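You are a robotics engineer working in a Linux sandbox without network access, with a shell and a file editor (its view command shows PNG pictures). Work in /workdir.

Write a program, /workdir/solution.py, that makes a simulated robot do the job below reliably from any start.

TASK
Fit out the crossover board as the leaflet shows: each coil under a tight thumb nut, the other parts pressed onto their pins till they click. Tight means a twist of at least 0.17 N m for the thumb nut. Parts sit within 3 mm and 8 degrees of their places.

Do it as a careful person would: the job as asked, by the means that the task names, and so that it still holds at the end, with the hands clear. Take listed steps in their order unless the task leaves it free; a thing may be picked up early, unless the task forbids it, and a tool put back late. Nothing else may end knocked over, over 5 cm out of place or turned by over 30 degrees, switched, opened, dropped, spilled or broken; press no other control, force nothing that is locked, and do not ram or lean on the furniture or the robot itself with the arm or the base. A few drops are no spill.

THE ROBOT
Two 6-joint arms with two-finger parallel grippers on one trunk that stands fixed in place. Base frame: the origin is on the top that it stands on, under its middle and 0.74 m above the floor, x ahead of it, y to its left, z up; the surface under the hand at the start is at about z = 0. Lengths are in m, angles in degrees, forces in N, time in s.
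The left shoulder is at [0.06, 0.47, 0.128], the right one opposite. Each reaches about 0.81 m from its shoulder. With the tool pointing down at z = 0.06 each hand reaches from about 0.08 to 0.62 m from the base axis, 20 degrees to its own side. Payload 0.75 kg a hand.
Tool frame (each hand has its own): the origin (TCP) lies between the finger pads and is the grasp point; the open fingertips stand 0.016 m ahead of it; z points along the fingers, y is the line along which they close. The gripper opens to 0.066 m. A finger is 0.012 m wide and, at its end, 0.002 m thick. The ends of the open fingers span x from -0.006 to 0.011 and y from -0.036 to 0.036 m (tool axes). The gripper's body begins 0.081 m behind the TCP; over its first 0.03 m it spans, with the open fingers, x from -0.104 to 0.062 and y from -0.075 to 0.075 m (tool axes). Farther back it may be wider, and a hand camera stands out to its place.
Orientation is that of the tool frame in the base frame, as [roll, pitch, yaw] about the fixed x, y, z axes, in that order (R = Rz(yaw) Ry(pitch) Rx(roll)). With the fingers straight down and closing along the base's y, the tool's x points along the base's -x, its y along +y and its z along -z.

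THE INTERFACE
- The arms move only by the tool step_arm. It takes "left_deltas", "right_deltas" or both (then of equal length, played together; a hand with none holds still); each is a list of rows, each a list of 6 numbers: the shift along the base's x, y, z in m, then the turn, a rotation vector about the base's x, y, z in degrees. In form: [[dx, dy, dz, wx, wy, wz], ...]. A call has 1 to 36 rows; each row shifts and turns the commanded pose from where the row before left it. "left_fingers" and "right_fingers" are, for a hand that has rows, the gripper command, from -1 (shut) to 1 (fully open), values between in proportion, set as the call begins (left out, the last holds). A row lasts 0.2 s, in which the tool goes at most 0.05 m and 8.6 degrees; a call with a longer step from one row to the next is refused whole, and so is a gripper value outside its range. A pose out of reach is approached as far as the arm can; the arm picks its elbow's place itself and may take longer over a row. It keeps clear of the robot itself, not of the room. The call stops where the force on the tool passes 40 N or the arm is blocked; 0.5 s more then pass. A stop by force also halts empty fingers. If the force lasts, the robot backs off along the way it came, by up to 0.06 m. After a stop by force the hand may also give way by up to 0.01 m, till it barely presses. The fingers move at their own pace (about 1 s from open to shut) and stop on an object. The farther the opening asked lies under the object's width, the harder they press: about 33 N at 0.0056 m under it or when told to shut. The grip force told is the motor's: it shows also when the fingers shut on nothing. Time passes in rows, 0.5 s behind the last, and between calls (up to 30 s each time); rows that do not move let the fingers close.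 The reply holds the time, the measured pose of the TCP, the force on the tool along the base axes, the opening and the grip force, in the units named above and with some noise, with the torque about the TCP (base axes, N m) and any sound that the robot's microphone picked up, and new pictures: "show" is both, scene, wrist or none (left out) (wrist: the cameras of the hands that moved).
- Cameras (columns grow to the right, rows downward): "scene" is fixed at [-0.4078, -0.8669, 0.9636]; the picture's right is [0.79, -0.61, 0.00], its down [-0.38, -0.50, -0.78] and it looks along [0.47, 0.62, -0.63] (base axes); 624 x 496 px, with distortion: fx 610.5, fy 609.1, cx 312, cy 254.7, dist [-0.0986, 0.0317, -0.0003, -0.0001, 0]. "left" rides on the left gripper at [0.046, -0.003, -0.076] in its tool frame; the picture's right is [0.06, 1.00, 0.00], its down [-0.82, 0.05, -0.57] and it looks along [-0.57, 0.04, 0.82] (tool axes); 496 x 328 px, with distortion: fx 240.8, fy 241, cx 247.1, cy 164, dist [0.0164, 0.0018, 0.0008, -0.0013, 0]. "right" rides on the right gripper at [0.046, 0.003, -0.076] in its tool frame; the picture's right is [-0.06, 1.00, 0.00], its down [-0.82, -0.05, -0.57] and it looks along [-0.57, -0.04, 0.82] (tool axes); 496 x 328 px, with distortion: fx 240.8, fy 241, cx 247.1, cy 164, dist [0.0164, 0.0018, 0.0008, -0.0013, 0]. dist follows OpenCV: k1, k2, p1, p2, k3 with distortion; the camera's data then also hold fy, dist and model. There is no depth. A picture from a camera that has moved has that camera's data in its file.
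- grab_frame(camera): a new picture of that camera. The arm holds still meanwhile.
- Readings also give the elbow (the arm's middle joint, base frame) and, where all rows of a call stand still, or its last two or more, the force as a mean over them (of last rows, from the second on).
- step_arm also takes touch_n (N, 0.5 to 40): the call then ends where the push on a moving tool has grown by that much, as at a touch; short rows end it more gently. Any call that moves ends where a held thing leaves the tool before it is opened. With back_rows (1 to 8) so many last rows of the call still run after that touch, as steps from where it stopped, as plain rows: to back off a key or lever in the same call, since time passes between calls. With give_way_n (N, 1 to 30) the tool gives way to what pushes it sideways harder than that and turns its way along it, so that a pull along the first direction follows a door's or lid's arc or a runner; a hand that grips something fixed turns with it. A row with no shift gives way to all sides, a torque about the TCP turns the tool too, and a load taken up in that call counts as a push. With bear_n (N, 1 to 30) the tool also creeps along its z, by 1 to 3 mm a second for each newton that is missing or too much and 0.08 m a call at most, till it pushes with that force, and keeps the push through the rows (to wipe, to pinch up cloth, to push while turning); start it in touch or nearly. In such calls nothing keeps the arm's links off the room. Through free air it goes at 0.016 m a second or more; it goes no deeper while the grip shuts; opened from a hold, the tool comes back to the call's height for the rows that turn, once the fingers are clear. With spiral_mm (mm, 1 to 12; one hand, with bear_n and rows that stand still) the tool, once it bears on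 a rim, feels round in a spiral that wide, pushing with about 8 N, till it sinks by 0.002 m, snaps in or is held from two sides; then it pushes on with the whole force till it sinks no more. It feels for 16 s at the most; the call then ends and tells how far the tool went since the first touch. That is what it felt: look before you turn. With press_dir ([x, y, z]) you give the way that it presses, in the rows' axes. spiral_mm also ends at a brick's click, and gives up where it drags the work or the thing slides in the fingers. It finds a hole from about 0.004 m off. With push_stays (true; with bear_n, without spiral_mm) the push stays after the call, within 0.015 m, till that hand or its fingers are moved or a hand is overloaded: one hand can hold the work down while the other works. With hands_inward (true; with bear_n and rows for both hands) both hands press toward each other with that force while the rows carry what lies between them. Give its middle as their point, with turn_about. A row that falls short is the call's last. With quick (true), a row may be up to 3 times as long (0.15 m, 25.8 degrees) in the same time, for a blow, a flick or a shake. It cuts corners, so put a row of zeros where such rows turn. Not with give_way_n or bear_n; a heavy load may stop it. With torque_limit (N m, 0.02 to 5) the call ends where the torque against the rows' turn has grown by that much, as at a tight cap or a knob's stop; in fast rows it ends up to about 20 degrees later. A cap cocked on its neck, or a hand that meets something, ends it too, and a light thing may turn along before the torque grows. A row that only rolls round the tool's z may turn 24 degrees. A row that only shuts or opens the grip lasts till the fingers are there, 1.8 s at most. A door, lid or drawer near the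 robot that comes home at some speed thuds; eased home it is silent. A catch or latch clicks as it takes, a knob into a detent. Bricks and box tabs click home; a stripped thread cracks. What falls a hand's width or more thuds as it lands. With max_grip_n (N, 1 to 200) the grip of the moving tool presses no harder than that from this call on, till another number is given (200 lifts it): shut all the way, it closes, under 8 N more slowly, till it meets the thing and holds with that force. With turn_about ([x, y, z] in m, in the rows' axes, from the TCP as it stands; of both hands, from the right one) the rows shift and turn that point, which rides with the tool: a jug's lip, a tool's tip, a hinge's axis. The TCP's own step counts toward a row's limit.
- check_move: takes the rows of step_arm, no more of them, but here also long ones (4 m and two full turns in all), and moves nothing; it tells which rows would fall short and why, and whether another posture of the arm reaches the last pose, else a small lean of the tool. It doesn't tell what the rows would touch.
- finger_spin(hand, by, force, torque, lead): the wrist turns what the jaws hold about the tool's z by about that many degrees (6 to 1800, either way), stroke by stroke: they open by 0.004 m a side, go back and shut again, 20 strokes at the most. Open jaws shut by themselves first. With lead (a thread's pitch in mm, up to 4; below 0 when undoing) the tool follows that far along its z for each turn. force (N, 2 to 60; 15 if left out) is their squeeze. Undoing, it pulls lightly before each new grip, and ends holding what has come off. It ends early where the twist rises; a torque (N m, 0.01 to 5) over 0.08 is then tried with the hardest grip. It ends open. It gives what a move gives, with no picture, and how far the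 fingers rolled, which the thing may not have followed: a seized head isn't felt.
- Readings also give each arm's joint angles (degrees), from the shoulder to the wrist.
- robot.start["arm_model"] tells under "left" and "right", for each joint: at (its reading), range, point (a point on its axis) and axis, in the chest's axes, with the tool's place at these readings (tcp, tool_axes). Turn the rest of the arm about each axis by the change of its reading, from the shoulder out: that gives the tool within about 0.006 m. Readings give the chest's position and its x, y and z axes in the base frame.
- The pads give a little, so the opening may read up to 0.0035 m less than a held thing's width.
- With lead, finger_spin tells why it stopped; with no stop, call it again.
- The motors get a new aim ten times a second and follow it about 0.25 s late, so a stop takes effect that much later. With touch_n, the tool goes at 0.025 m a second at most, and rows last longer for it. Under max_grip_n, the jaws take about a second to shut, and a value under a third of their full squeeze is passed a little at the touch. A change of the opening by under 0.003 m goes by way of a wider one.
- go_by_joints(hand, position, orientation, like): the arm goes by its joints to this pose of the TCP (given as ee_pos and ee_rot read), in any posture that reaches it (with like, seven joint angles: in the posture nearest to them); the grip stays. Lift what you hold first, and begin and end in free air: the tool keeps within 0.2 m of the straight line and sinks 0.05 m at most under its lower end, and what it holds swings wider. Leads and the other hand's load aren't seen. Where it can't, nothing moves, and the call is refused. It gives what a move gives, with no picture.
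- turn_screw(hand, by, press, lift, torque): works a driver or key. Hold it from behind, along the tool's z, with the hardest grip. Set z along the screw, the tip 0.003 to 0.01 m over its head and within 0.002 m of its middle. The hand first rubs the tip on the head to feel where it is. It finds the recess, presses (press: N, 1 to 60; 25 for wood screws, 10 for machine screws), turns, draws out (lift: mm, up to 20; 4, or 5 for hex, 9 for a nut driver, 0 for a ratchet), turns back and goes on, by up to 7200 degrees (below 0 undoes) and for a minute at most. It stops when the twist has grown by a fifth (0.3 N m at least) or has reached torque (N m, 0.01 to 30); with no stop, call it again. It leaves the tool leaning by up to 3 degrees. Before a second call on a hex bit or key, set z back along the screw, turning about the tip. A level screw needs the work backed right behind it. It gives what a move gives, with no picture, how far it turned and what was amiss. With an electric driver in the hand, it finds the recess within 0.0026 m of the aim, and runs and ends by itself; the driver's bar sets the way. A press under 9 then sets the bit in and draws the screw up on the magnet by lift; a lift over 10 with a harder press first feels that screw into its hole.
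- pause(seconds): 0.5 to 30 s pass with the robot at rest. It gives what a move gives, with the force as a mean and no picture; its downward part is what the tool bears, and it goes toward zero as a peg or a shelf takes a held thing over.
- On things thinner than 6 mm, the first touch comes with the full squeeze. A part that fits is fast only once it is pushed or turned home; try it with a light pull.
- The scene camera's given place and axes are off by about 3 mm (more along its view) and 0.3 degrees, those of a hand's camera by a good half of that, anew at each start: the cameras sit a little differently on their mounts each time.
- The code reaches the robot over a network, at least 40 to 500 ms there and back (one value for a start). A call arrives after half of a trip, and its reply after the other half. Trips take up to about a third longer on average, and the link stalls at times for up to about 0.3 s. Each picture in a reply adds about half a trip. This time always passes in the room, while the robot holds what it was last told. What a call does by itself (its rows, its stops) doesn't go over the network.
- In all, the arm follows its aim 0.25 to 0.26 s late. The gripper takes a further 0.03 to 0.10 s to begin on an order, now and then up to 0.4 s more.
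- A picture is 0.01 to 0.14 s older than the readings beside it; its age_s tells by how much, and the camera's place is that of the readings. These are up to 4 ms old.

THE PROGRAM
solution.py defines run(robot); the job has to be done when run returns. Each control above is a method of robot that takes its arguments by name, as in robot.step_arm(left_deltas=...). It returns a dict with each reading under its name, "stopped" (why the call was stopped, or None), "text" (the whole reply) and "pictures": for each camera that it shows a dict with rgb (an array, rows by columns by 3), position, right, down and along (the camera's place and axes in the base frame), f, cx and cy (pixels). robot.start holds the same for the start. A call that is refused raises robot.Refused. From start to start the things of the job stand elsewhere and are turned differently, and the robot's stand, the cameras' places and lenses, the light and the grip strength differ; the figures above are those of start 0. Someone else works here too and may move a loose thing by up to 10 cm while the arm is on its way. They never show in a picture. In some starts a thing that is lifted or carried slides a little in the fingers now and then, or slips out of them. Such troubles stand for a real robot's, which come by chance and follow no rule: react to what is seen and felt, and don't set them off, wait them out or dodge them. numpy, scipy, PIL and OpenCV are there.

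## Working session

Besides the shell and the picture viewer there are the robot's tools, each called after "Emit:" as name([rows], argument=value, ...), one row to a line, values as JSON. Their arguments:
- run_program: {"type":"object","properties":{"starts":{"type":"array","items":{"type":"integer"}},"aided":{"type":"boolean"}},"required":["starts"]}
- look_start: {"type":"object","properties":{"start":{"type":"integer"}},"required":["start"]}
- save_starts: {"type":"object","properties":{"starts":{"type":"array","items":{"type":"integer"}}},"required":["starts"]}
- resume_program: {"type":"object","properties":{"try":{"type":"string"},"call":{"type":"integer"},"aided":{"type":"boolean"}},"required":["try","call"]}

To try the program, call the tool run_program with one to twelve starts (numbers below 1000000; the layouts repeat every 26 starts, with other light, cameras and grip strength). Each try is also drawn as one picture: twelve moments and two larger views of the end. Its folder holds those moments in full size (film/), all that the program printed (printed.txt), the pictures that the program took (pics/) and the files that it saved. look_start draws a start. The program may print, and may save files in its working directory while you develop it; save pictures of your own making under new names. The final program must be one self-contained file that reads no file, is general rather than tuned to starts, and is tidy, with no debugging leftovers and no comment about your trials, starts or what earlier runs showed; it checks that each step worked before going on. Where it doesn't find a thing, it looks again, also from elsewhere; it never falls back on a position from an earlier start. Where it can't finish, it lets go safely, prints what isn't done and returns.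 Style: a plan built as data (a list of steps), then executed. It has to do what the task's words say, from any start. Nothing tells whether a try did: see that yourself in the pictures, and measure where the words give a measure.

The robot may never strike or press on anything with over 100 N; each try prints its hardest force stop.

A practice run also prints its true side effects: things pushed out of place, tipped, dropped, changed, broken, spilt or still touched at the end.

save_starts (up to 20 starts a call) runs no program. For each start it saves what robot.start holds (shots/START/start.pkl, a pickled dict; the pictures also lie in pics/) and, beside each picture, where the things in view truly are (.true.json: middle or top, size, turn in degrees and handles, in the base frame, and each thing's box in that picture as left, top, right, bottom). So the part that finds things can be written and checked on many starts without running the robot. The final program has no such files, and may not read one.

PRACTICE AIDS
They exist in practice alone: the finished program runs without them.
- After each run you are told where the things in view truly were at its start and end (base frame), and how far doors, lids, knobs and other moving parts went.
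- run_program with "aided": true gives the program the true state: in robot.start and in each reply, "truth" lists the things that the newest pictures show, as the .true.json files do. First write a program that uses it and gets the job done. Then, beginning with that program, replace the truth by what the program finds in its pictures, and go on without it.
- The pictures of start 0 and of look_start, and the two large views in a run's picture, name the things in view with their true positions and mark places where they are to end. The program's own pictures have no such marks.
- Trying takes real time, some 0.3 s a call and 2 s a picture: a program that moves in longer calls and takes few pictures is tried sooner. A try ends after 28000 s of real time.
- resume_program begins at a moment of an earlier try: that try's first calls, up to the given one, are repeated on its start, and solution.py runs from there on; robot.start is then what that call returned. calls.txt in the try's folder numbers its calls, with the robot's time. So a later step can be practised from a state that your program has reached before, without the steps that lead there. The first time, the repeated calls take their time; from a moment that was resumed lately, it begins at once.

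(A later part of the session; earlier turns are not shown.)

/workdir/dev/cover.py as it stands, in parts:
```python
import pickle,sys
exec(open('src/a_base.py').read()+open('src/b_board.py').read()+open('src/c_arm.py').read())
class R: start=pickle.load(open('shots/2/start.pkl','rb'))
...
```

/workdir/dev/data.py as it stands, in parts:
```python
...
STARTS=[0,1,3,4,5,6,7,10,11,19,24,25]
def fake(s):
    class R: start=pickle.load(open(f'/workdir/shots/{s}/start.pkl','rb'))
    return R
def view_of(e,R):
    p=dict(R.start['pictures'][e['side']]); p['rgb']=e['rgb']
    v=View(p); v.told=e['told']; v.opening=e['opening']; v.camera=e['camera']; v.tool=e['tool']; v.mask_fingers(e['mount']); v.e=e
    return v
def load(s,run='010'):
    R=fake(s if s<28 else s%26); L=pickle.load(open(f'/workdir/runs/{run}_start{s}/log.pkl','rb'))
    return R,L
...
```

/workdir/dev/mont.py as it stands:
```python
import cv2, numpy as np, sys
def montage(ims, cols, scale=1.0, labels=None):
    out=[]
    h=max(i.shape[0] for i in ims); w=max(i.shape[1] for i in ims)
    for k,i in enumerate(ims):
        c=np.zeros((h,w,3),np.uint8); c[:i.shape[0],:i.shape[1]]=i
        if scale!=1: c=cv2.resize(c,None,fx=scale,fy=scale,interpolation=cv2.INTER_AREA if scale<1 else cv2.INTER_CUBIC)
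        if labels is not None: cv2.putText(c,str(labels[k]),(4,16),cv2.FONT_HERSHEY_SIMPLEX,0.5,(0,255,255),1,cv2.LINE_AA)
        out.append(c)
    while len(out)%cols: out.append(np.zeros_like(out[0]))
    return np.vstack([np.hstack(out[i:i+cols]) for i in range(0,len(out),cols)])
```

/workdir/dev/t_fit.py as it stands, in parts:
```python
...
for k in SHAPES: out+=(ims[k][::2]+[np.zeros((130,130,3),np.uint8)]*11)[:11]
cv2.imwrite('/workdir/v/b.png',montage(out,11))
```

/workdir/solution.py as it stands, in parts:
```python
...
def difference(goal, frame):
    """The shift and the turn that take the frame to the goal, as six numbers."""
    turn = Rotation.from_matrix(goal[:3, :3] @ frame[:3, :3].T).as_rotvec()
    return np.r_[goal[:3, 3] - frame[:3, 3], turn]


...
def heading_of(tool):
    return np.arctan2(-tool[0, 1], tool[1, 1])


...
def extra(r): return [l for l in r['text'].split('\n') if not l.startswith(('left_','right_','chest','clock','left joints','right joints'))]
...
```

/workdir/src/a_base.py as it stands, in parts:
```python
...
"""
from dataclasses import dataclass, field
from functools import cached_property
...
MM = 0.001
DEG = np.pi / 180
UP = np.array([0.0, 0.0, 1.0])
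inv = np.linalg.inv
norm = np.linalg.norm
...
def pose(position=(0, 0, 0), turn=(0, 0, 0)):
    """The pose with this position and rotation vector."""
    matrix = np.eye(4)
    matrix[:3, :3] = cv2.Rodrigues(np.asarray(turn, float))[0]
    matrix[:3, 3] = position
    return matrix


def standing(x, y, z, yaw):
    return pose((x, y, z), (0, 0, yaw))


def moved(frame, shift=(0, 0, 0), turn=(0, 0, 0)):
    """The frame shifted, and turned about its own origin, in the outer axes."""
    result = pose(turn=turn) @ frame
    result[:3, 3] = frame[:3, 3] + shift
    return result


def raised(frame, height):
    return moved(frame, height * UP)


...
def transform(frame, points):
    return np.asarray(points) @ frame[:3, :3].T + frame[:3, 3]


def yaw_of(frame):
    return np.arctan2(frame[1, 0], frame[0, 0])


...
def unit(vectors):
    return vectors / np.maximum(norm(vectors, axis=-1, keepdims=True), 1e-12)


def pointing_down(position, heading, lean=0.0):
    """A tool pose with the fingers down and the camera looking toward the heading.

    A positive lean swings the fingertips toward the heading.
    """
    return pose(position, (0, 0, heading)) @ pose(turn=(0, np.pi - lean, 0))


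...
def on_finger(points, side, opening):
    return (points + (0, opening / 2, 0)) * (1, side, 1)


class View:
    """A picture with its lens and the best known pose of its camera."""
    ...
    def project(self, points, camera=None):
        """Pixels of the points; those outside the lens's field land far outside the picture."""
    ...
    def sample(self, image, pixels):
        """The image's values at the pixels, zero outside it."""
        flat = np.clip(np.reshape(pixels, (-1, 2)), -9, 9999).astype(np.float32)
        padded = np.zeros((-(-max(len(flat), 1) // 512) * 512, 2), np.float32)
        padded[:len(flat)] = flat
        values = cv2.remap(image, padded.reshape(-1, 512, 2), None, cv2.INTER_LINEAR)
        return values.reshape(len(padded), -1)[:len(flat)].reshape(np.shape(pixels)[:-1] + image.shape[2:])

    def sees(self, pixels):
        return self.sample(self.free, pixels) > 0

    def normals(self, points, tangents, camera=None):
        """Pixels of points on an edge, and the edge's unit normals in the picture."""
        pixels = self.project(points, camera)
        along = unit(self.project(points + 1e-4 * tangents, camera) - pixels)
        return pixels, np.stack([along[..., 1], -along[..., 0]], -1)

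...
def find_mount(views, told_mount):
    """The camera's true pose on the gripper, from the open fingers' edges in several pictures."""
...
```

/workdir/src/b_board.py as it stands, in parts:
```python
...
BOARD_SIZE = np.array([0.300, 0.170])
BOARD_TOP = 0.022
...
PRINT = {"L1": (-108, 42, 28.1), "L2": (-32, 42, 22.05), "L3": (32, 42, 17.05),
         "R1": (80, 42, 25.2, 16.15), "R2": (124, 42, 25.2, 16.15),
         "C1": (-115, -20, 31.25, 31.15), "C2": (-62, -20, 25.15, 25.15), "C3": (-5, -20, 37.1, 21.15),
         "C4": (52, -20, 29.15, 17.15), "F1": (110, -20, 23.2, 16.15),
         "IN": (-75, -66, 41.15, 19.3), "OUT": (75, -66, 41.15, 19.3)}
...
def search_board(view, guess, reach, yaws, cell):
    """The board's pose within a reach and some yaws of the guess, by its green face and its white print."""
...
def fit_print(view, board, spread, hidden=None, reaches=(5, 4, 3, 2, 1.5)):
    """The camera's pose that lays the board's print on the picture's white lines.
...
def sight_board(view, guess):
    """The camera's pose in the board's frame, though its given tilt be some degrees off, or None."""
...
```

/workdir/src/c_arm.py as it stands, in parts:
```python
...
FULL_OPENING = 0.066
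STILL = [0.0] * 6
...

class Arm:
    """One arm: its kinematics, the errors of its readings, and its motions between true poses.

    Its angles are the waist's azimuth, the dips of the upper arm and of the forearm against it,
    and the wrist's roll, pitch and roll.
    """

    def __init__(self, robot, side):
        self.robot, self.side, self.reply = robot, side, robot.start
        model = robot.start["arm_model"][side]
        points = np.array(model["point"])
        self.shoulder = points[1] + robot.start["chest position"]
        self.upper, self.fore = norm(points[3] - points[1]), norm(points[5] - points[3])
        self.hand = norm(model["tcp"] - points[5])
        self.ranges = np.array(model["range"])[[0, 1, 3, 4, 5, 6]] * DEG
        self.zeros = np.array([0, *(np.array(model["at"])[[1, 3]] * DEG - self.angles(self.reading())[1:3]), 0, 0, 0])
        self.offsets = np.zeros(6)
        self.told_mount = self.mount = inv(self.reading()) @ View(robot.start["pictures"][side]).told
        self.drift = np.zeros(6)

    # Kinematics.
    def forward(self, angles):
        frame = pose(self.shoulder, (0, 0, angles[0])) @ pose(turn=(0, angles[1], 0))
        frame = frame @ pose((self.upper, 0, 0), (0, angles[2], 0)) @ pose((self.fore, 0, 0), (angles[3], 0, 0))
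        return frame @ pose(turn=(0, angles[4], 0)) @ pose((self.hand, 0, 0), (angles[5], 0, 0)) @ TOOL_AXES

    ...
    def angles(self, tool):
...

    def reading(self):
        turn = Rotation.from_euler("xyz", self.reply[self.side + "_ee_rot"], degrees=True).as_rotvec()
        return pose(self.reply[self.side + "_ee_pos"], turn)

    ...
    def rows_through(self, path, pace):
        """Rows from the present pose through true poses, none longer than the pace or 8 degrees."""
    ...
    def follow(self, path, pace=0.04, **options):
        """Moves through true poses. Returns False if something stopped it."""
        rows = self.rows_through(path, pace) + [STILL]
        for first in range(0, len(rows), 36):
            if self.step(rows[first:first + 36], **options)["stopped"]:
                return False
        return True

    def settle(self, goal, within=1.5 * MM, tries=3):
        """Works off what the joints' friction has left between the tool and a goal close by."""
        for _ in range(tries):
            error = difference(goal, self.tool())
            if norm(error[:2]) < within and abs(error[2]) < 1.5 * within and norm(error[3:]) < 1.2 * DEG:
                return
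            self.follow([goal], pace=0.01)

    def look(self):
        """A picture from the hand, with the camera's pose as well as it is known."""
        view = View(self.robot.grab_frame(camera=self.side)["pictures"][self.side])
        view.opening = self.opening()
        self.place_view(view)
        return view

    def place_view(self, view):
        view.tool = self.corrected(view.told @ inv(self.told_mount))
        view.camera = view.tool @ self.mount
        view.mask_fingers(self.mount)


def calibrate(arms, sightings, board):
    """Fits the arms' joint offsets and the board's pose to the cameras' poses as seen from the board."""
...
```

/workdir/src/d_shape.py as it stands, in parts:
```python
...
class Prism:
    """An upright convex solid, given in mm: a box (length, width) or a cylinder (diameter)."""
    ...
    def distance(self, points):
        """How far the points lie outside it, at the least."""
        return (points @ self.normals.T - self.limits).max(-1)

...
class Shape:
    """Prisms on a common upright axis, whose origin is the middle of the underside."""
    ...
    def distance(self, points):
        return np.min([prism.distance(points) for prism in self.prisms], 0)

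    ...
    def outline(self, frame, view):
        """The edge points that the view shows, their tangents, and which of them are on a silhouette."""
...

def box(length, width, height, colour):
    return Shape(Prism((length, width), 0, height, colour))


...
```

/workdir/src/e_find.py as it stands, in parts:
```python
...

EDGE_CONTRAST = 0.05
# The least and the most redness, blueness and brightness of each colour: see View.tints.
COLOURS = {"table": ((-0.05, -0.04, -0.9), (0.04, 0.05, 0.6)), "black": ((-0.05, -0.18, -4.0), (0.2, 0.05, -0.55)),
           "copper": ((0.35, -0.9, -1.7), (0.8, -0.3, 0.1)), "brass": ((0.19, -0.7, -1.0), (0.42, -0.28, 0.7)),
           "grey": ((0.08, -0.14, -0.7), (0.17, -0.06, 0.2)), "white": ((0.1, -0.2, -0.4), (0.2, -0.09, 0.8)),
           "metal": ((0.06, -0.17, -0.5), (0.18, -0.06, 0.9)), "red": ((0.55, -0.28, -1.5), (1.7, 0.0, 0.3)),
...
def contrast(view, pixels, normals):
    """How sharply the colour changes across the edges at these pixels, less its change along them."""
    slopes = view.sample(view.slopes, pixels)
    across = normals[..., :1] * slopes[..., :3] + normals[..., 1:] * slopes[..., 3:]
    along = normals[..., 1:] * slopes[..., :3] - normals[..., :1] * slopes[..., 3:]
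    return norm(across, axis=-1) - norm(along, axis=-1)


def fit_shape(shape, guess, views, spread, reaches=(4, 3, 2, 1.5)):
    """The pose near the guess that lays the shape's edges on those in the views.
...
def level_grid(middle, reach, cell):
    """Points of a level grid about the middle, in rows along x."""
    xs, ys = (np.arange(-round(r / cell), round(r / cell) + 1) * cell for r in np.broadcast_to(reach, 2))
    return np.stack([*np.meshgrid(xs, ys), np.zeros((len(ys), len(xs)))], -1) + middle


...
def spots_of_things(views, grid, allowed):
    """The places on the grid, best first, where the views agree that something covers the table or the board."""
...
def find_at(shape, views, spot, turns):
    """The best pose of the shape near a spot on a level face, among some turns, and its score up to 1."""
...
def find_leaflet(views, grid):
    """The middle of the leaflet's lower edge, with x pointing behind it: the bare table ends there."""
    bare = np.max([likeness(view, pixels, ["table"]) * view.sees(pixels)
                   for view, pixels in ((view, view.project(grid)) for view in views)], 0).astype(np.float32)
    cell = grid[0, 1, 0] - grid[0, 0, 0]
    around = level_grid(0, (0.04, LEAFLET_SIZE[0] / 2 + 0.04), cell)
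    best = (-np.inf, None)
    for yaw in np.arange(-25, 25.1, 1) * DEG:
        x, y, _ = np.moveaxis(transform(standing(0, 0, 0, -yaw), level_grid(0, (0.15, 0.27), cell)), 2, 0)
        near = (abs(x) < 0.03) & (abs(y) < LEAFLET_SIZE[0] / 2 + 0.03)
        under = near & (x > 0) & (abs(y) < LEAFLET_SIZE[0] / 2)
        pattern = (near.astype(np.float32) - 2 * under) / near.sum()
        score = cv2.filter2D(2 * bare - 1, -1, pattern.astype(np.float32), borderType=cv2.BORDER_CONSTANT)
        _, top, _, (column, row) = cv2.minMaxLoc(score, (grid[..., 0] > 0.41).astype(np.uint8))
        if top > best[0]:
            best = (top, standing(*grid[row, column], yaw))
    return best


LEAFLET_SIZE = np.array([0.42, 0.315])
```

```bash
cd /workdir && cat > dev/t_dims.py <<'E'
exec(open('/workdir/dev/data.py').read())
cv2.setNumThreads(1)
F=pickle.load(open('/workdir/dev/fits.pkl','rb'))
MODELS={'thumb nut':(lambda d,lo,hi,b,top:Shape(Prism((d,),lo,hi,'brass'),Prism((b,),top-0.2,top)),[24.5,2,12.5,7,13]),
'black capacitor':(lambda f,fh,d,h,m,top:Shape(Prism((f,f),0,fh,'black'),Prism((d,),fh,h,'black'),Prism((m,),top-0.2,top,'metal')),[22,5,19,35,15.2,36]),
'blue capacitor':(lambda f,fh,d,h,m,top:Shape(Prism((f,f),0,fh,'black'),Prism((d,),fh,h,'black'),Prism((m,),top-0.2,top,'metal')),[28,5,25,47,20,48]),
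'medium coil':(lambda d,t,w,b:Shape(Prism((d,),0,t,'black'),Prism((w,),t,22-t,'copper'),Prism((d,),22-t,22,'black'),Prism((b,),22,22.2)),[40,1.5,38,8]),
'terminal strip':(lambda l,w,h:box(l,w,h,'grey'),[38,16,20]),'cement resistor':(lambda l,w,h:box(l,w,h,'grey'),[22,13,34]),
'red capacitor':(lambda l,w,h:box(l,w,h,'grey'),[26,14,23]),'yellow capacitor':(lambda l,w,h:box(l,w,h,'grey'),[34,18,28])}
data={n:[] for n in sys.argv[1:]}
for s in STARTS:
    R,L=load(s)
    for s_,k,name,f,d in F:
        if s_==s and name in data and L[k]['tag']=='close' and d<0.24 and len(data[name])<30:
            v=view_of(L[k],R); v.slopes; v.rgb=v.smooth=None; v.e=None; data[name].append((v,f))
for name,D in data.items():
    mk,p0=MODELS[name]; p=np.array(p0,float)
    for it in range(3):
        sh=mk(*p); D=[(v,fit_shape(sh,f,[v],np.array([3*MM,3*MM,1e-5,1e-5,1e-5,3*DEG]),(1.5,1.5))) for v,f in D]
        for i in range(len(p)):
            ds=np.arange(-1.5,1.6,0.25); sc=[]
            for d in ds:
                q=p.copy(); q[i]+=d; sh=mk(*q); t=0
                for v,f in D:
                    pts,tg,rim=sh.outline(f,v); px,nm=v.normals(transform(f,pts),tg@f[:3,:3].T); t+=np.sqrt(np.clip(contrast(v,px,nm),0,0.3)).mean()
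                sc.append(t)
            p[i]+=ds[np.argmax(sc)]
    print(name,len(D),p0,p,flush=True)
E
export OMP_NUM_THREADS=1 OPENBLAS_NUM_THREADS=1; (python3 dev/t_dims.py 'thumb nut' 'medium coil' 'terminal strip' 'cement resistor' > /tmp/o1 2>&1 &  python3 dev/t_dims.py 'black capacitor' 'blue capacitor' 'red capacitor' 'yellow capacitor' > /tmp/o2 2>&1; wait); cat /tmp/o1 /tmp/o2
```

```text
thumb nut 30 [24.5, 2, 12.5, 7, 13] [24.75  5.   11.    6.75 11.75]
medium coil 9 [40, 1.5, 38, 8] [40.    0.25 39.75  7.5 ]
terminal strip 25 [38, 16, 20] [37.5 15.5 18.5]
cement resistor 30 [22, 13, 34] [21.5  12.75 33.  ]
black capacitor 16 [22, 5, 19, 35, 15.2, 36] [22.25  3.25 19.75 34.5  14.45 36.  ]
blue capacitor 12 [28, 5, 25, 47, 20, 48] [28.25  3.25 25.75 46.   20.25 47.75]
red capacitor 17 [26, 14, 23] [25.25 13.5  21.25]
yellow capacitor 15 [34, 18, 28] [33.25 17.5  26.25]
```

```bash
cd /workdir && cat > /tmp/t.py <<'E'
exec(open('/workdir/dev/data.py').read())
acc={k:[] for k in ('L1','L2','L3','C1','C2','C3','R1','IN','F1','C4')}
for s in STARTS[:8]:
    R,L=load(s); B=[e for e in L if e['tag']=='board'][0]['B']
    for e in L:
        if e['tag']!='cal': continue
        v=view_of(e,R); v.camera,n,_=fit_print(v,B,np.array([0.02]*3+[0.1]*3))
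        for k in acc:
            c=transform(B,np.array([*PRINT[k][:2],0])*MM); d=c-v.camera[:3,3]; ang=np.degrees(np.arccos(-d[2]/norm(d)))
            if ang<35 or norm(d)>0.26: continue
            side=unit(np.cross(d,UP))
            if k[0]!='L':
                side=B[:3,0]
                if abs(unit(d)@side)>0.4: continue
            u,z=np.meshgrid(np.arange(-15,15,0.2),np.arange(55,-5,-0.2)); px=v.project(c+u[...,None]*MM*side+z[...,None]*MM*UP)
            if v.sees(px[(0 if k[0]=='L' else 200):,40:110]).all(): acc[k].append(v.sample(v.rgb,px))
ims=[]
for k,a in acc.items():
    if not a: continue
    im=np.ascontiguousarray(np.clip(np.mean(a,0)*1.5,0,255).astype(np.uint8)[...,::-1])
    for z in range(0,55,5): cv2.line(im,(0,(55-z)*5),(12,(55-z)*5),(255,255,255),1); cv2.putText(im,str(z),(14,(55-z)*5+4),0,0.35,(255,255,255))
    cv2.putText(im,k+' '+str(len(a)),(70,12),0,0.45,(0,255,255)); ims.append(im)
cv2.imwrite('/workdir/v/b.png',montage(ims,len(ims),1.2))
E
python3 /tmp/t.py
```

```text
(no output)
```

View /workdir/v/b.png

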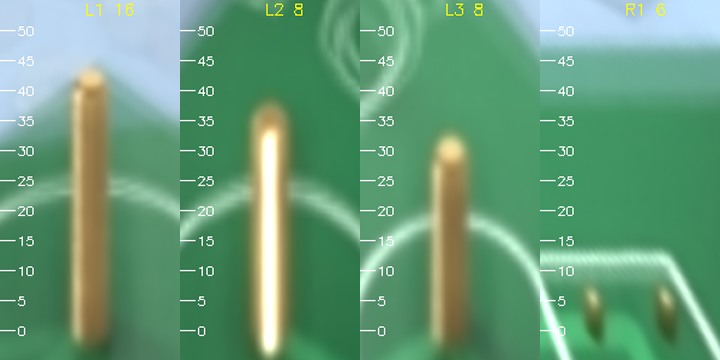

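```bash
cd /workdir && python3 - <<'E'
s=open('src/d_shape.py').read()
i=s.index('def box(')
s=s[:i]+'''@dataclass
class Kind:
    """A kind of part, with its length, width and height where it is gripped."""
    shape: Shape
    size: np.ndarray
    grips: tuple        # heights of the fingertips over its underside, the best first
    period: float       # the turn after which it looks the same, or 0 if it is round
    is_box: bool = False


def block(length, width, height, colour):
    shape = Shape(Prism((length - 0.6, width - 0.5), 0, height - 1.3, colour))
    return Kind(shape, np.array([length, width, height]) * MM, (8 * MM, max(height - 12, 9) * MM), np.pi, True)


def can(foot, diameter, height, colour):
    shape = Shape(Prism((foot, foot), 0, 3.5, "black"), Prism((diameter - 0.3,), 3.5, height - 1.7, colour),
                  Prism((diameter - 5.6,), height - 0.3, height - 0.1, "metal"))
    return Kind(shape, np.array([diameter, diameter, height]) * MM, (11 * MM, (height - 15) * MM), np.pi / 2)


def coil(diameter, height):
    shape = Shape(Prism((diameter,), 0, 1, "black"), Prism((diameter - 0.8,), 1, height - 1, "copper"),
                  Prism((diameter,), height - 1, height, "black"), Prism((7.5,), height, height + 0.2))
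    return Kind(shape, np.array([diameter, diameter, height]) * MM, (max(height - 16, 4) * MM,), 0)


def nut():
    shape = Shape(Prism((12,), 0, 4.5), Prism((24.7,), 4.5, 11.2, "brass"), Prism((6.8,), 11.6, 11.8))
    return Kind(shape, np.array([25, 25, 13]) * MM, (3 * MM,), 0)


KINDS = {"large coil": coil(52, 28), "medium coil": coil(40, 22), "small coil": coil(30, 16), "thumb nut": nut(),
         "cement resistor": block(22, 13, 34, "white"), "black capacitor": can(22, 20, 36, "black"),
         "blue capacitor": can(28, 26, 48, "blue"), "red capacitor": block(26, 14, 23, "red"),
         "yellow capacitor": block(34, 18, 28, "yellow"), "tweeter fuse": block(20, 13, 24, "orange"),
         "terminal strip": block(38, 16, 20, "grey")}
'''
open('src/d_shape.py','w').write(s)

s=open('src/e_find.py').read()
s=s.replace('''    around = level_grid(0, (0.04, LEAFLET_SIZE[0] / 2 + 0.04), cell)
''','').replace("LEAFLET_SIZE[0]","LEAFLET_WIDTH").replace("\n\nLEAFLET_SIZE = np.array([0.42, 0.315])\n","").replace("EDGE_CONTRAST = 0.05\n","EDGE_CONTRAST = 0.05\nLEAFLET_WIDTH = 0.42\n")
s=s.replace('''            best = (top, standing(*grid[row, column], yaw))
    return best
''','''            best = (top, standing(*grid[row, column], yaw))
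    return best[1] if best[0] > 0.6 else None
''')
s=s.replace('''"grey": ((0.08, -0.14, -0.7), (0.17, -0.06, 0.2))''','''"grey": ((0.07, -0.14, -0.8), (0.17, -0.06, 0.3))''')
open('src/e_find.py','w').write(s)

s=open('src/c_arm.py').read()
s=s.replace('''        self.drift = np.zeros(6)
''','''        self.load = None
        self.held = None
''')
s=s.replace('''class Arm:
''','''class Setback(Exception):
    """Something went otherwise than planned; the step can be tried again."""


class Arm:
''')
s=s.replace('''        """Moves through true poses. Returns False if something stopped it."""
        rows = self.rows_through(path, pace) + [STILL]
        for first in range(0, len(rows), 36):
            if self.step(rows[first:first + 36], **options)["stopped"]:
                return False
        return True
''','''        """Moves through true poses, in free air."""
        rows = self.rows_through(path, pace) + [STILL]
        for first in range(0, len(rows), 36):
            if self.step(rows[first:first + 36], **options)["stopped"]:
                raise Setback(self.reply["stopped"])
''')
s=s.replace('''    def reading(self):''','''    def within_reach(self, tool):
        """The pose, drawn toward the shoulder as far as needed."""
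        wrist = self.wrist(tool)
        radius = np.sqrt((self.upper + self.fore - 0.012) ** 2 - wrist[2] ** 2)
        return moved(tool, -max(0, norm(wrist[:2]) - radius) * unit(wrist * (1, 1, 0)))

    def between(self, start, end):
        """Poses on the straight line from one pose to another, with the wrist's joints turning evenly."""
        first, last = self.angles(start), self.angles(end)
        count = int(max(norm(end[:3, 3] - start[:3, 3]) / 0.038, abs(last - first).max() / (7 * DEG))) + 1
        path = []
        for share in np.arange(1, count + 1) / count:
            tool = self.forward(first + share * (last - first))
            tool[:3, 3] = start[:3, 3] + share * (end[:3, 3] - start[:3, 3])
            path.append(self.within_reach(tool))
        return path

    def reading(self):''')
s=s.replace("def settle(self, goal, within=1.5 * MM, tries=3):","def settle(self, goal, within=1.0 * MM, tries=5):")
open('src/c_arm.py','w').write(s)
E
cat > src/f_bench.py <<'E'


# ---------------------------------------------------------------- the bench

TIP = 17 * MM           # from the TCP to the fingertips
PAD = 2 * MM            # the middle of the pads along the tool's x
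CRUISE = 0.117          # the TCP's height on its way
STUDS = {"L1": 42, "L2": 36, "L3": 30}
TABLE_MIDDLE, TABLE_REACH = np.array([0.335, 0, 0]), np.array([0.385, 0.58])
FINGER_HULL = np.array([(x, y, 17 - up) for up in range(0, 67, 6)
                        for x in (-1.5 - 0.37 * up, 4, 9 + 0.19 * up) for y in (0, 2 + 0.49 * up)]) * MM
BODY_HULL = np.array([(x, side * y, z) for z in (-75, -110, -150) for side in (-1, 1) for x, y in (
    (-106, 0), (-106, 20), (-80, 40), (-55, 60), (-30, 78), (0, 78), (30, 78), (58, 54), (85, 30), (85, 0))]) * MM


@dataclass(eq=False)
class Part:
    name: str
    frame: np.ndarray
    place: str = None       # where it has been fitted

    @property
    def kind(self):
        return KINDS[self.name]

    @property
    def middle(self):
        return transform(self.frame, self.kind.size[2] / 2 * UP)


def solid(size, low, high):
    return Shape(Prism(size, low, high), step=1.0)


class Bench:
    """Where everything is, as far as it has been seen."""

    def __init__(self, arms):
        self.board = self.leaflet = None
        self.parts = []
        self.fixtures = [(solid((104,), 0, 55), pose()), (solid((80,), 0, 100), pose()),
                         (solid((50,), 0, 600), pose((0, 0, 0.09), (0, -18 * DEG, 0)))]
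        for arm in arms:
            foot = pose(arm.shoulder * (1, 1, 0))
            self.fixtures += [(solid((215,), 0, 25), foot), (solid((140,), 0, 150), foot)]

    def set_board(self, board):
        self.board = board
        self.fixtures += [(solid((310, 180), -22, 0), board), (solid((356, 26), -22, -15), board)]
        self.fixtures += [(solid((6,), 0, height), self.place(name)) for name, height in STUDS.items()]

    def set_leaflet(self, leaflet):
        self.leaflet = leaflet
        self.fixtures.append((solid((330, 430), -200, 0), leaflet @ pose(turn=(0, -60 * DEG, 0)) @ pose((0.16, 0, 0))))

    def place(self, name):
        return self.board @ pose(np.array([*PRINT[name][:2], 0]) * MM)

    def level(self, points):
        """The height of the board or the table under the points."""
        return BOARD_TOP * (abs(transform(inv(self.board), points)[..., :2]) < BOARD_SIZE / 2).all(-1)

    def grid(self, middle, reach, cell):
        """Points on the table and the board, and at which of them a part's middle could be."""
        grid = level_grid(middle * (1, 1, 0), reach, cell)
        grid[..., 2] = self.level(grid)
        room = np.min([shape.distance(transform(inv(frame), grid + 5 * MM * UP)) for shape, frame in self.fixtures], 0)
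        return grid, (room > 3 * MM) & (abs(grid - TABLE_MIDDLE)[..., :2] < TABLE_REACH).all(-1)

    def clearance(self, tool, opening, but=None):
        """The least distance of the gripper from everything but the table and one part."""
        points = transform(tool, np.vstack([BODY_HULL] + [on_finger(FINGER_HULL, side, opening) for side in (-1, 1)]))
        near = [(part.kind.shape, part.frame) for part in self.parts
                if part is not but and norm(part.middle - tool[:3, 3]) < 0.12]
        return min(shape.distance(transform(inv(frame), points)).min() for shape, frame in self.fixtures + near)

    def hides(self, points, eye):
        """Which of the points are behind a part."""
        return np.any([part.kind.shape.hides(transform(inv(part.frame), points), transform(inv(part.frame), eye))
                       for part in self.parts], 0)

    def identify(self, views, spots, wanted):
        """Adds the parts that stand at the spots, at most as many of each name as are wanted."""
        finds = []
        for spot, name in product(spots, set(wanted)):
            period = KINDS[name].period
            turns = [standing(0, 0, 0, yaw) for yaw in np.arange(0, period or 0.1, 15 * DEG)]
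            finds.append((*find_at(KINDS[name].shape, views, spot, turns), name))
        wanted = list(wanted)
        for score, frame, name in sorted(finds, key=lambda find: -find[0]):
            part = Part(name, frame)
            if score > 0.5 and name in wanted and all(norm((part.middle - p.middle)[:2]) > 0.018 for p in self.parts):
                self.parts.append(part)
                wanted.remove(name)
E
cat > src/g_job.py <<'E'


# ---------------------------------------------------------------- the job

@dataclass
class Step:
    action: str
    name: str
    place: str


PLAN = [Step("slide_on", "large coil", "L1"), Step("slide_on", "medium coil", "L2"), Step("slide_on", "small coil", "L3"),
        Step("screw_on", "thumb nut", "L1"), Step("screw_on", "thumb nut", "L2"), Step("screw_on", "thumb nut", "L3"),
        Step("press_on", "cement resistor", "R1"), Step("press_on", "cement resistor", "R2"),
        Step("press_on", "black capacitor", "C2"), Step("press_on", "blue capacitor", "C1"),
        Step("press_on", "red capacitor", "C4"), Step("press_on", "yellow capacitor", "C3"),
        Step("press_on", "tweeter fuse", "F1"),
        Step("press_on", "terminal strip", "IN"), Step("press_on", "terminal strip", "OUT")]

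# The left hand's views, mirrored for the right: of the board (x and y from its middle, z, heading,
# lean), and of the table (distance from the shoulder, azimuth, lean).
BOARD_VIEWS = [(0.0, 0.06, 0.14, 0, -10), (-0.02, 0.12, 0.13, -70, 0), (0.01, 0.0, 0.11, -90, 0), (-0.03, 0.05, 0.11, 50, 0)]
TABLE_VIEWS = ([(0.42, azimuth, -12) for azimuth in (-70, -50, -30, -10, 8)]
               + [(0.22, azimuth, -18) for azimuth in (5, -18, -40, -62, -84, -105)])
HANDOVER = pose((0, -62 * MM, 0))   # a bare spot of the board that both hands reach
TIGHT = 0.3                         # N m


@dataclass
class Grasp:
    arm: Arm
    held: np.ndarray    # the part's pose in the tool's frame
    width: float
    cost: float

    @property
    def opening(self):
        return min(self.width + 11 * MM, FULL_OPENING)

    def tool(self, frame):
        return frame @ inv(self.held)


class Job:
    def __init__(self, robot):
        self.robot = robot
        self.arms = [Arm(robot, side) for side in ("left", "right")]
        self.bench = Bench(self.arms)

    # Getting about.

    def travel(self, arm, goal, **options):
        """Moves the hand to the goal over everything, by way of its home if something is in between."""
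        for other in self.arms:
            if other is not arm and norm((other.tool() - self.home(other))[:3, 3]) > 0.04:
                self.go(other, self.home(other))
        self.go(arm, goal, **options)

    @staticmethod
    def home(arm):
        return pointing_down((0.28, 0.85 * arm.shoulder[1], 0.16), 0)

    def go(self, arm, goal, **options):
        start, end = (raised(tool, max(0, CRUISE - tool[2, 3])) for tool in (arm.tool(), goal))
        start, end = arm.within_reach(start), arm.within_reach(end)
        hub = np.array([0.27, 0.4 * arm.shoulder[1], max(start[2, 3], end[2, 3])])
        stops = [moved(tool, hub - tool[:3, 3], (0, 0, arm.angles(pointing_down(hub, 0))[0] - arm.angles(tool)[0]))
                 for tool in (start, end)]
        paths = [[tool for a, b in zip(way, way[1:]) for tool in arm.between(a, b)]
                 for way in ([start, end], [start, stops[0], end], [start, stops[1], end], [start, *stops, end])]
        path = max(paths, key=lambda tools: min(
            [0.02] + [self.bench.clearance(tool, arm.opening(), arm.load) for tool in tools[:-1]]))
        arm.follow([start, *path, goal], **options)

    def look_from(self, arm, tool):
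        self.travel(arm, arm.within_reach(tool), opening=FULL_OPENING)
        return arm.look()

    # Finding things.

    def find_board(self):
        """Finds the board and calibrates both arms on its print."""
        for arm in self.arms:
            self.go(arm, self.home(arm))
        scene = View(self.robot.grab_frame(camera="scene")["pictures"]["scene"])
        board = search_board(scene, standing(0.3, 0, BOARD_TOP, -90 * DEG), 0.2, np.arange(-30, 31, 3) * DEG, 3 * MM)
        sightings = []
        for arm in self.arms:
            side = np.sign(arm.shoulder[1])
            views = [self.look_from(arm, pointing_down((board[0, 3] + x, board[1, 3] + side * y, z),
                                                       side * heading * DEG, lean * DEG))
                     for x, y, z, heading, lean in BOARD_VIEWS]
            arm.mount = find_mount(views, arm.told_mount)
            for view in views:
                arm.place_view(view)
            seen = [(arm, view, sight_board(view, board)) for view in views]
            seen = [sighting for sighting in seen if sighting[2] is not None]
            if len(seen) < 2:
                raise Setback("the board's print was not found")
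            sightings += seen
        self.bench.set_board(calibrate(self.arms, sightings, board)[0])

    def survey(self):
        """Looks over the whole table for the leaflet and for the parts that are missing."""
        views = []
        for arm, (radius, azimuth, lean) in product(self.arms[::-1], TABLE_VIEWS):
            heading = np.sign(arm.shoulder[1]) * azimuth * DEG
            position = arm.shoulder * (1, 1, 0) + (radius * np.cos(heading), radius * np.sin(heading), 0.22)
            views.append(self.look_from(arm, pointing_down(position, heading, lean * DEG)))
        if self.bench.leaflet is None:
            leaflet = find_leaflet(views, level_grid(TABLE_MIDDLE, TABLE_REACH, 4 * MM))
            if leaflet is not None:
                self.bench.set_leaflet(leaflet)
        self.identify(views, TABLE_MIDDLE, TABLE_REACH)

    def identify(self, views, middle, reach):
        wanted = [step.name for step in PLAN]
        for part in self.bench.parts:
            wanted.remove(part.name)
        spots = spots_of_things(views, *self.bench.grid(middle, reach, 4 * MM))
        spots = [spot for spot in spots if all(norm((spot - part.middle)[:2]) > 0.015 for part in self.bench.parts)]
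        self.bench.identify(views, spots, wanted)

    def search_near(self, point):
        """Looks for missing parts round a point."""
        arm = self.arms[int(point[1] < 0)]
        outward = np.arctan2(*(point - arm.shoulder)[1::-1])
        views = []
        for heading in outward + np.array([-100, -35, 35, 100]) * DEG:
            tool = arm.within_reach(pointing_down((*point[:2], 0.17), heading, -15 * DEG) @ pose((0.07, 0, 0)))
            if self.bench.clearance(tool, FULL_OPENING) > 0.01 and arm.slack(tool) > 0:
                views.append(self.look_from(arm, tool))
        if views:
            self.identify(views, point, 0.16)

    def loose_part(self, name):
        for searched in range(3):
            loose = [part for part in self.bench.parts if part.name == name and part.place is None]
            if loose:
                return loose[0]
            self.survey()
        raise Setback("it was not found")

    # Choosing a grasp.

    def grasps(self, part):
        """The ways to grip the part where it is, the best first."""
        kind, grasps = part.kind, []
        step = 90 if kind.period else 20
        for arm, turn, lean, (rank, grip) in product(self.arms, range(0, 360, step), (0, 15, -15, 30, -30),
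                                                     enumerate(kind.grips)):
            tips = pointing_down(grip * UP, turn * DEG, lean * DEG)
            lengthwise = kind.is_box and turn % 180 != 0
            grasp = Grasp(arm, inv(tips @ pose((-PAD * bool(kind.period), 0, -TIP))), kind.size[int(not lengthwise)],
                          rank + 3 * lengthwise + abs(lean) / 5)
            grasp.cost += self.cost(grasp, part, part.frame)
            if np.isfinite(grasp.cost):
                grasps.append(grasp)
        return sorted(grasps, key=lambda grasp: grasp.cost)

    def cost(self, grasp, part, frame):
        """How awkward the grasp is with the part at this pose; infinite if it can't be done."""
        tool = grasp.tool(frame)
        slack = min(grasp.arm.slack(tool), grasp.arm.slack(raised(tool, 0.04)))
        if slack < 8 * MM:
            return np.inf
        room = self.bench.clearance(tool, grasp.opening, part)
        if room < 1 * MM:
            return np.inf
        return (max(0, 12 - room / MM) ** 2 / 8 + max(0, 25 - slack / MM) / 3
                + abs(grasp.arm.angles(tool)[5]) / np.pi)

    def goals(self, part, frame):
        return [frame @ standing(0, 0, 0, yaw) for yaw in np.arange(0, 6.2, part.kind.period or 30 * DEG)]

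    def choose(self, part, place):
        """A grasp and where it takes the part: to its place if one does, else to the handover."""
        grasps = self.grasps(part)
        upright = [grasp for grasp in grasps if grasp.held[2, 2] < -0.99]
        for candidates, frame in ((upright, place), (grasps, self.bench.board @ HANDOVER)):
            ways = [(grasp.cost + self.cost(grasp, part, goal), grasp, goal)
                    for grasp in candidates[:24] for goal in self.goals(part, frame)]
            cost, grasp, goal = min(ways, key=lambda way: way[0], default=(np.inf, None, None))
            if cost < (12 if frame is place and self.bench.level(part.middle) == 0 else np.inf):
                return grasp, goal, frame is place
        raise Setback("there is no room to grip it")

    # Handling.

    def fetch(self, part, place):
        """Ends with the part in a hand that can put it on its place. Returns the arm and the part's goal."""
        for _ in range(6):
            grasp, goal, is_last = self.choose(part, place)
            if not self.inspect(grasp, part):
                continue
            self.grip(grasp, part)
            if is_last:
                return grasp.arm, goal
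            self.set_down(grasp.arm, goal)
        raise Setback("it could not be brought to its place")

    def inspect(self, grasp, part):
        """Finds the part's exact pose from above. Tells whether the grasp still suits it."""
        view = self.look_from(grasp.arm, raised(grasp.tool(part.frame), part.kind.size[2] + 0.035))
        yaws = (0, -12, 12) if part.kind.period else (0,)
        turns = [moved(part.frame, -part.frame[:3, 3], yaw * DEG * UP) for yaw in yaws]
        score, frame = find_at(part.kind.shape, [view], part.frame[:3, 3], turns)
        if score < 0.55:
            self.bench.parts.remove(part)
            self.search_near(part.middle)
            raise Setback("it was no longer there")
        shift = norm((frame - part.frame)[:3, 3])
        part.frame = frame
        return shift < 0.012 and np.isfinite(self.cost(grasp, part, frame))

    def grip(self, grasp, part):
        arm, tool = grasp.arm, grasp.tool(part.frame)
        above = raised(tool, part.kind.size[2] + 8 * MM - (tool[2, 3] - TIP - part.frame[2, 3]))
        arm.follow([above], pace=0.01, opening=grasp.opening)
        arm.settle(above)
        arm.follow([tool], pace=0.005, touch_n=10)
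        arm.settle(tool, tries=2)
        arm.step([STILL], opening=0, max_grip_n=200)
        if abs(arm.opening() + 1.2 * MM - grasp.width) > 2.5 * MM:
            arm.step([STILL], opening=grasp.opening)
            raise Setback("the fingers missed it")
        arm.load, arm.held = part, inv(arm.tool()) @ part.frame
        arm.held[1, 3] = 0

    def hover(self, arm, goal, height):
        """Brings the held part over its goal. Returns the tool's pose that puts it there."""
        part = arm.load
        over = raised(goal @ inv(arm.held), height + 8 * MM)
        self.travel(arm, over)
        view = arm.look()
        believed = view.camera
        arm.held = self.in_hand(arm, view)
        part.frame = view.tool @ arm.held
        camera, agreeing, _ = fit_print(view, self.bench.board, np.array([3 * MM] * 3 + [0.6 * DEG] * 3),
                                        lambda points: self.bench.hides(points, believed[:3, 3]))
        tool = (believed @ inv(camera) if agreeing > 30 else np.eye(4)) @ goal @ inv(arm.held)
        arm.follow([raised(tool, height)], pace=0.01)
        arm.settle(raised(tool, height), within=0.7 * MM)
        return tool

    def in_hand(self, arm, view):
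        """The held part's pose in the tool's frame, from the hand's picture."""
        close = copy(view)
        close.camera, close.free = arm.mount, np.ones_like(view.free)
        spread = np.array([3 * MM, 0.4 * MM, 3 * MM, 1 * DEG, 6 * DEG, 2 * DEG])
        return fit_shape(arm.load.kind.shape, arm.held, [close], spread, (10, 7, 5, 3, 2, 1.5))

    def release(self, arm):
        """Opens the fingers a little and takes them straight up."""
        part, tool = arm.load, arm.tool()
        part.frame, arm.load = tool @ arm.held, None
        arm.step([STILL], opening=min(arm.opening() + 11 * MM, FULL_OPENING))
        arm.follow([raised(tool, part.kind.size[2] + 0.03)], pace=0.015)

    def lower(self, arm, tool, force=6):
        """Goes down toward a pose till something bears. Returns how far above the pose that is."""
        arm.step(arm.rows_through([raised(tool, -4 * MM)], 0.005), touch_n=force)
        return arm.tool()[2, 3] - tool[2, 3]

    def set_down(self, arm, goal):
        part = arm.load
        self.lower(arm, self.hover(arm, goal, 8 * MM))
        self.release(arm)
        part.frame = standing(*part.frame[:2, 3], goal[2, 3], yaw_of(part.frame))

    def feel_in(self, arm, force):
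        return arm.step([STILL] * 2, bear_n=force, spiral_mm=3, press_dir=[0, 0, -1])

    # The three kinds of step.

    def slide_on(self, arm, goal, step):
        tool = self.hover(arm, goal, (STUDS[step.place] + 4) * MM)
        if self.lower(arm, tool) > 5 * MM:
            self.feel_in(arm, 8)
            if self.lower(arm, tool) > 5 * MM:
                raise Setback("it did not go onto its stud")
        self.release(arm)

    def screw_on(self, arm, goal, step):
        tool = self.hover(arm, goal, 18 * MM)
        if self.lower(arm, tool) > 12 * MM:
            self.feel_in(arm, 6)
        width = arm.opening()
        for stroke in range(14):
            reply = self.roll(arm, -165 * DEG, opening=0, torque_limit=TIGHT, bear_n=3)
            if reply["stopped"]:
                arm.step([STILL] * 3)
                break
            arm.step([STILL], opening=width + 10 * MM)
            self.roll(arm, 165 * DEG)
            arm.step([STILL], opening=0)
        self.release(arm)

    def roll(self, arm, angle, **options):
        turn = arm.angles(arm.reading())[5] - angle
        count = int(abs(turn) / (20 * DEG)) + 1
        return arm.step([np.r_[0, 0, 0, -arm.reading()[:3, 2] * turn / count]] * count + [STILL], **options)

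    def press_on(self, arm, goal, step):
        part = arm.load
        for attempt in range(4):
            tool = self.hover(arm, goal, 10 * MM)
            if "snap" in self.feel_in(arm, 25)["text"]:
                self.release(arm)
                return
            arm.follow([raised(arm.tool(), 0.03)], pace=0.01)
            if part.kind.period == np.pi / 2:
                grasp = Grasp(arm, arm.held, arm.opening(), 0)
                goal = min((goal @ standing(0, 0, 0, yaw) for yaw in (-np.pi / 2, np.pi / 2)),
                           key=lambda frame: self.cost(grasp, part, frame))
        raise Setback("it did not click")

    def do(self, step):
        part = self.loose_part(step.name)
        place = self.bench.place(step.place)
        if step.action == "screw_on":
            place = raised(place, (STUDS[step.place] - 14) * MM)
        arm, goal = self.fetch(part, place)
        getattr(self, step.action)(arm, goal, step)
        part.place, part.frame = step.place, goal

    def recover(self):
        for arm in self.arms:
            if arm.load is not None and arm.opening() < 5 * MM:
                part, arm.load = arm.load, None
                self.bench.parts.remove(part)
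                self.search_near(arm.tool()[:3, 3])
            elif arm.load is not None:
                self.set_down(arm, self.bench.board @ HANDOVER)


def run(robot):
    job = Job(robot)
    job.find_board()
    job.survey()
    for step in PLAN:
        for _ in range(3):
            try:
                job.do(step)
                break
            except Setback as setback:
                print(f"{step.name} for {step.place}: {setback}")
                job.recover()
    for arm in job.arms:
        job.go(arm, job.home(arm))
E
sed -i 's/^from dataclasses import dataclass, field/from copy import copy\nfrom dataclasses import dataclass/' src/a_base.py
python3 - <<'E'
import pickle
exec(open('/workdir/dev/data.py').read())
R=fake(2); a=Arm(R,'left'); T=a.reading()
print(a.angles(T)/DEG, a.angles(T@pose(turn=(0,0,0.1)))/DEG, R.start['left_joint angles'],a.zeros/DEG)
E
```

```text
[-52.45 -58.28  45.02  -0.05 104.18 -52.16] [-52.45 -58.28  45.02  -0.05 104.18 -46.43] [52.4, 20.4, 0.0, 56.4, 0.1, 104.1, 52.1] [ 0.   78.68 11.37  0.    0.    0.  ]
```

```bash
cd /workdir && ls runs/010_start0/pics | head -8; ls runs/010_start0/pics | wc -l; du -sh runs/010_start0/* ; head -5 runs/010_start0/calls.txt | cut -c1-200; df -h /workdir | tail -1
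python3 - <<'E'
s=open('src/g_job.py').read()
s=s.replace('''        turn = arm.angles(arm.reading())[5] - angle
''','''        turn = angle - arm.angles(arm.reading())[5]
''').replace("-arm.reading()[:3, 2] * turn","arm.reading()[:3, 2] * turn").replace("self.roll(arm, -165 * DEG, opening=0","self.roll(arm, 165 * DEG, opening=0").replace("            self.roll(arm, 165 * DEG)\n","            self.roll(arm, -165 * DEG)\n")
open('src/g_job.py','w').write(s)
E
cat > dev/trace.py <<'E'


# ---- development tracer (not part of the final program)
import sys,pickle,time,traceback,functools
np.set_printoptions(suppress=True,linewidth=200,precision=1)
_LOG=[]; _ST=dict(depth=0,clock=0,job=None,calls=0,truth={})
def _p(*a): print('%6.1f'%_ST['clock'],' '*_ST['depth'],*a,file=_ST['f'],flush=True)
def _fr(f): return f'{f[:3,3]*1000} yaw {yaw_of(f)/DEG:.1f} tilt {np.degrees(f[:2,2])}'
def _d(x):
    if isinstance(x,Arm): return x.side
    if isinstance(x,Part): return f'{x.name}@{_fr(x.frame)}'
    if isinstance(x,Grasp): return f'G({x.arm.side} w{x.width*1000:.0f} c{x.cost:.1f})'
    if isinstance(x,np.ndarray) and x.shape==(4,4): return _fr(x)
    if isinstance(x,(tuple,list)): return '('+', '.join(map(_d,x[:6]))+')'
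    if isinstance(x,(float,np.floating)): return f'{x:.4f}'
    if isinstance(x,(View,dict,Shape)): return '.'
    return str(x)
def _wrap(cls,name,pre=True):
    f=getattr(cls,name)
    @functools.wraps(f)
    def g(self,*a,**k):
        if pre: _p('>',name,*map(_d,a))
        _ST['depth']+=1
        try: r=f(self,*a,**k)
        except Setback as e: _ST['depth']-=1; _p('!',name,e); raise
        _ST['depth']-=1
        if r is not None: _p('<',name,_d(r))
        return r
    setattr(cls,name,g)
_step=Arm.step
def _tstep(self,rows,opening=None,**o):
    r=_step(self,rows,opening,**o); _ST['clock']=r['clock']; _ST['calls']+=1; t=self.tool(); s=self.side
    ex=[l for l in r['text'].split('\n') if not l.startswith(('left_','right_','chest','clock','left joints','right joints'))]
    _p(f"{_ST['calls']}.",s[0],len(rows),{k:v for k,v in o.items() if k!='press_dir'} or '','' if opening is None else f'o{opening*1000:.0f}',t[:3,3]*1000,'t',np.degrees(t[:2,2]),'h%.1f'%(heading_of(t)/DEG),'F',*r[s+'_contact_force'],'Tz',r[s+'_wrist_torque'][2],'w%.1f'%(self.opening()*1000),r[s+'_grip_force'],r['stopped'] or '',ex or '')
    _LOG.append(dict(tag='step',side=s,rows=np.array(rows),opening=opening,o=o,r={k:v for k,v in r.items() if k not in('pictures',)},tool=t,goal=_ST.get('goal'),offsets=self.offsets))
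    return r
Arm.step=_tstep
_rt=Arm.rows_through
def _trt(self,path,pace): _ST['goal']=path[-1]; return _rt(self,path,pace)
Arm.rows_through=_trt
_settle=Arm.settle
def _tsettle(self,goal,**k):
    e0=difference(goal,self.tool()); n=_ST['calls']; _ST['depth']+=2; _settle(self,goal,**k); _ST['depth']-=2
    sc=[1000]*3+[57.3]*3; _p('settle',e0*sc,'->',difference(goal,self.tool())*sc,_ST['calls']-n)
Arm.settle=_tsettle
_look=Arm.look
def _tlook(self):
    v=_look(self); _ST['calls']+=1; n=sum(e['tag']=='view' for e in _LOG); _p(f"{_ST['calls']}.",'look',n)
    _LOG.append(dict(tag='view',side=self.side,call=_ST['calls'],png=cv2.imencode('.png',v.rgb.astype(np.uint8))[1],told=v.told,opening=v.opening,camera=v.camera,tool=v.tool,mount=self.mount,
        held=None if self.load is None else self.held.copy(),load=self.load and self.load.name,by=[f.name for f in traceback.extract_stack()[-9:-1] if f.name!='g'],parts=[(p.name,p.frame.copy(),p.place) for p in _ST['job'].bench.parts],truth=_ST.get('last')))
    return v
Arm.look=_tlook
_find_at=find_at
def find_at(shape,views,spot,turns,*a,**k):
    r=_find_at(shape,views,spot,turns,*a,**k)
    if len(views)<=2 and r[1] is not None and sys._getframe(1).f_code.co_name not in('identify','<listcomp>','<genexpr>'): _p('find_at %.2f'%r[0],_fr(r[1]),'moved',(r[1][:3,3]-spot)*1000)
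    return r
_fit_print=fit_print
def fit_print(view,*a,**k):
    r=_fit_print(view,*a,**k); _p('print',r[1],difference(r[0],view.camera)*([1000]*3+[57.3]*3)); return r
_ih=Job.in_hand
def _tih(self,arm,view):
    h=arm.held; r=_ih(self,arm,view); _p('in_hand',r[:3,3]*1000,'change',difference(r,h)*([1000]*3+[57.3]*3)); return r
Job.in_hand=_tih
for _n,_f in list(vars(Job).items()):
    if callable(_f) and not isinstance(_f,staticmethod) and _n not in _QUIET and not _n.startswith('_'): _wrap(Job,_n)
_init=Job.__init__
def _tinit(self,robot): _init(self,robot); _ST['job']=self
Job.__init__=_tinit
_ident=Bench.identify
def _tident(self,*a,**k):
    n=len(self.parts); r=_ident(self,*a,**k)
    for p in self.parts[n:]: _p('found',_d(p))
    return r
Bench.identify=_tident
_run=run
def run(robot):
    _ST['f']=open('out.txt','w'); t0=time.process_time()
    class P:
        def __getattr__(s,k): return getattr(robot,k)
        def grab_frame(s,camera):
            r=robot.grab_frame(camera=camera); _ST['last']=r.get('truth')
            if camera=='scene': _ST['calls']+=1
            return r
    try: _run(P())
    except Exception: _p(traceback.format_exc()); print(traceback.format_exc()[-400:])
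    finally:
        j=_ST['job']; _p('cpu',time.process_time()-t0)
        _LOG.append(dict(tag='end',B=j.bench.board,leaflet=j.bench.leaflet,offsets=[a.offsets for a in j.arms],mounts=[a.mount for a in j.arms],start={k:v for k,v in robot.start.items() if k!='truth'}))
        pickle.dump(_LOG,open('log.pkl','wb'))
E
cat > dev/build.sh <<'E'
#!/bin/bash
# build.sh final | dev [extra.py]
cd /workdir
if [ "$1" = final ]; then cat src/[a-z]_*.py > solution.py; else
 (cat src/[a-z]_*.py; echo; [ -n "$2" ] && cat $2; echo "_QUIET={'travel','go','look_from','grasps','cost','goals','in_hand','roll','feel_in','loose_part','identify','ways','route','room_along'}"; cat dev/trace.py) > solution.py; fi
python3 -m py_compile solution.py && wc -l solution.py
E
chmod +x dev/build.sh; cat > dev/x1.py <<'E'
PLAN_ALL=PLAN
_id=Job.identify
def run(robot):
    job = Job(robot)
    job.find_board()
    job.survey()
    for step in [PLAN[i] for i in (1,4,6,8)]:
        for _ in range(2):
            try:
                job.do(step)
                break
            except Setback as setback:
                print(f"{step.name} for {step.place}: {setback}")
                job.recover()
    for arm in job.arms:
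        job.go(arm, job.home(arm))
E
dev/build.sh dev dev/x1.py
```

```text
000_left.json
000_left.png
000_right.json
000_right.png
000_scene.json
000_scene.png
004_left.json
004_left.png
96
4.0K	runs/010_start0/calls.txt
2.6M	runs/010_start0/film
1.2M	runs/010_start0/film.png
22M	runs/010_start0/log.pkl
4.0K	runs/010_start0/out.txt
10M	runs/010_start0/pics
0	runs/010_start0/printed.txt
28K	runs/010_start0/solution.py
1 3.2 s step_arm
2 6.3 s step_arm
3 6.6 s grab_frame
4 11.4 s step_arm
5 11.7 s grab_frame
/dev/vda        252G  2.1G   80G   3% /
1293 solution.py
```

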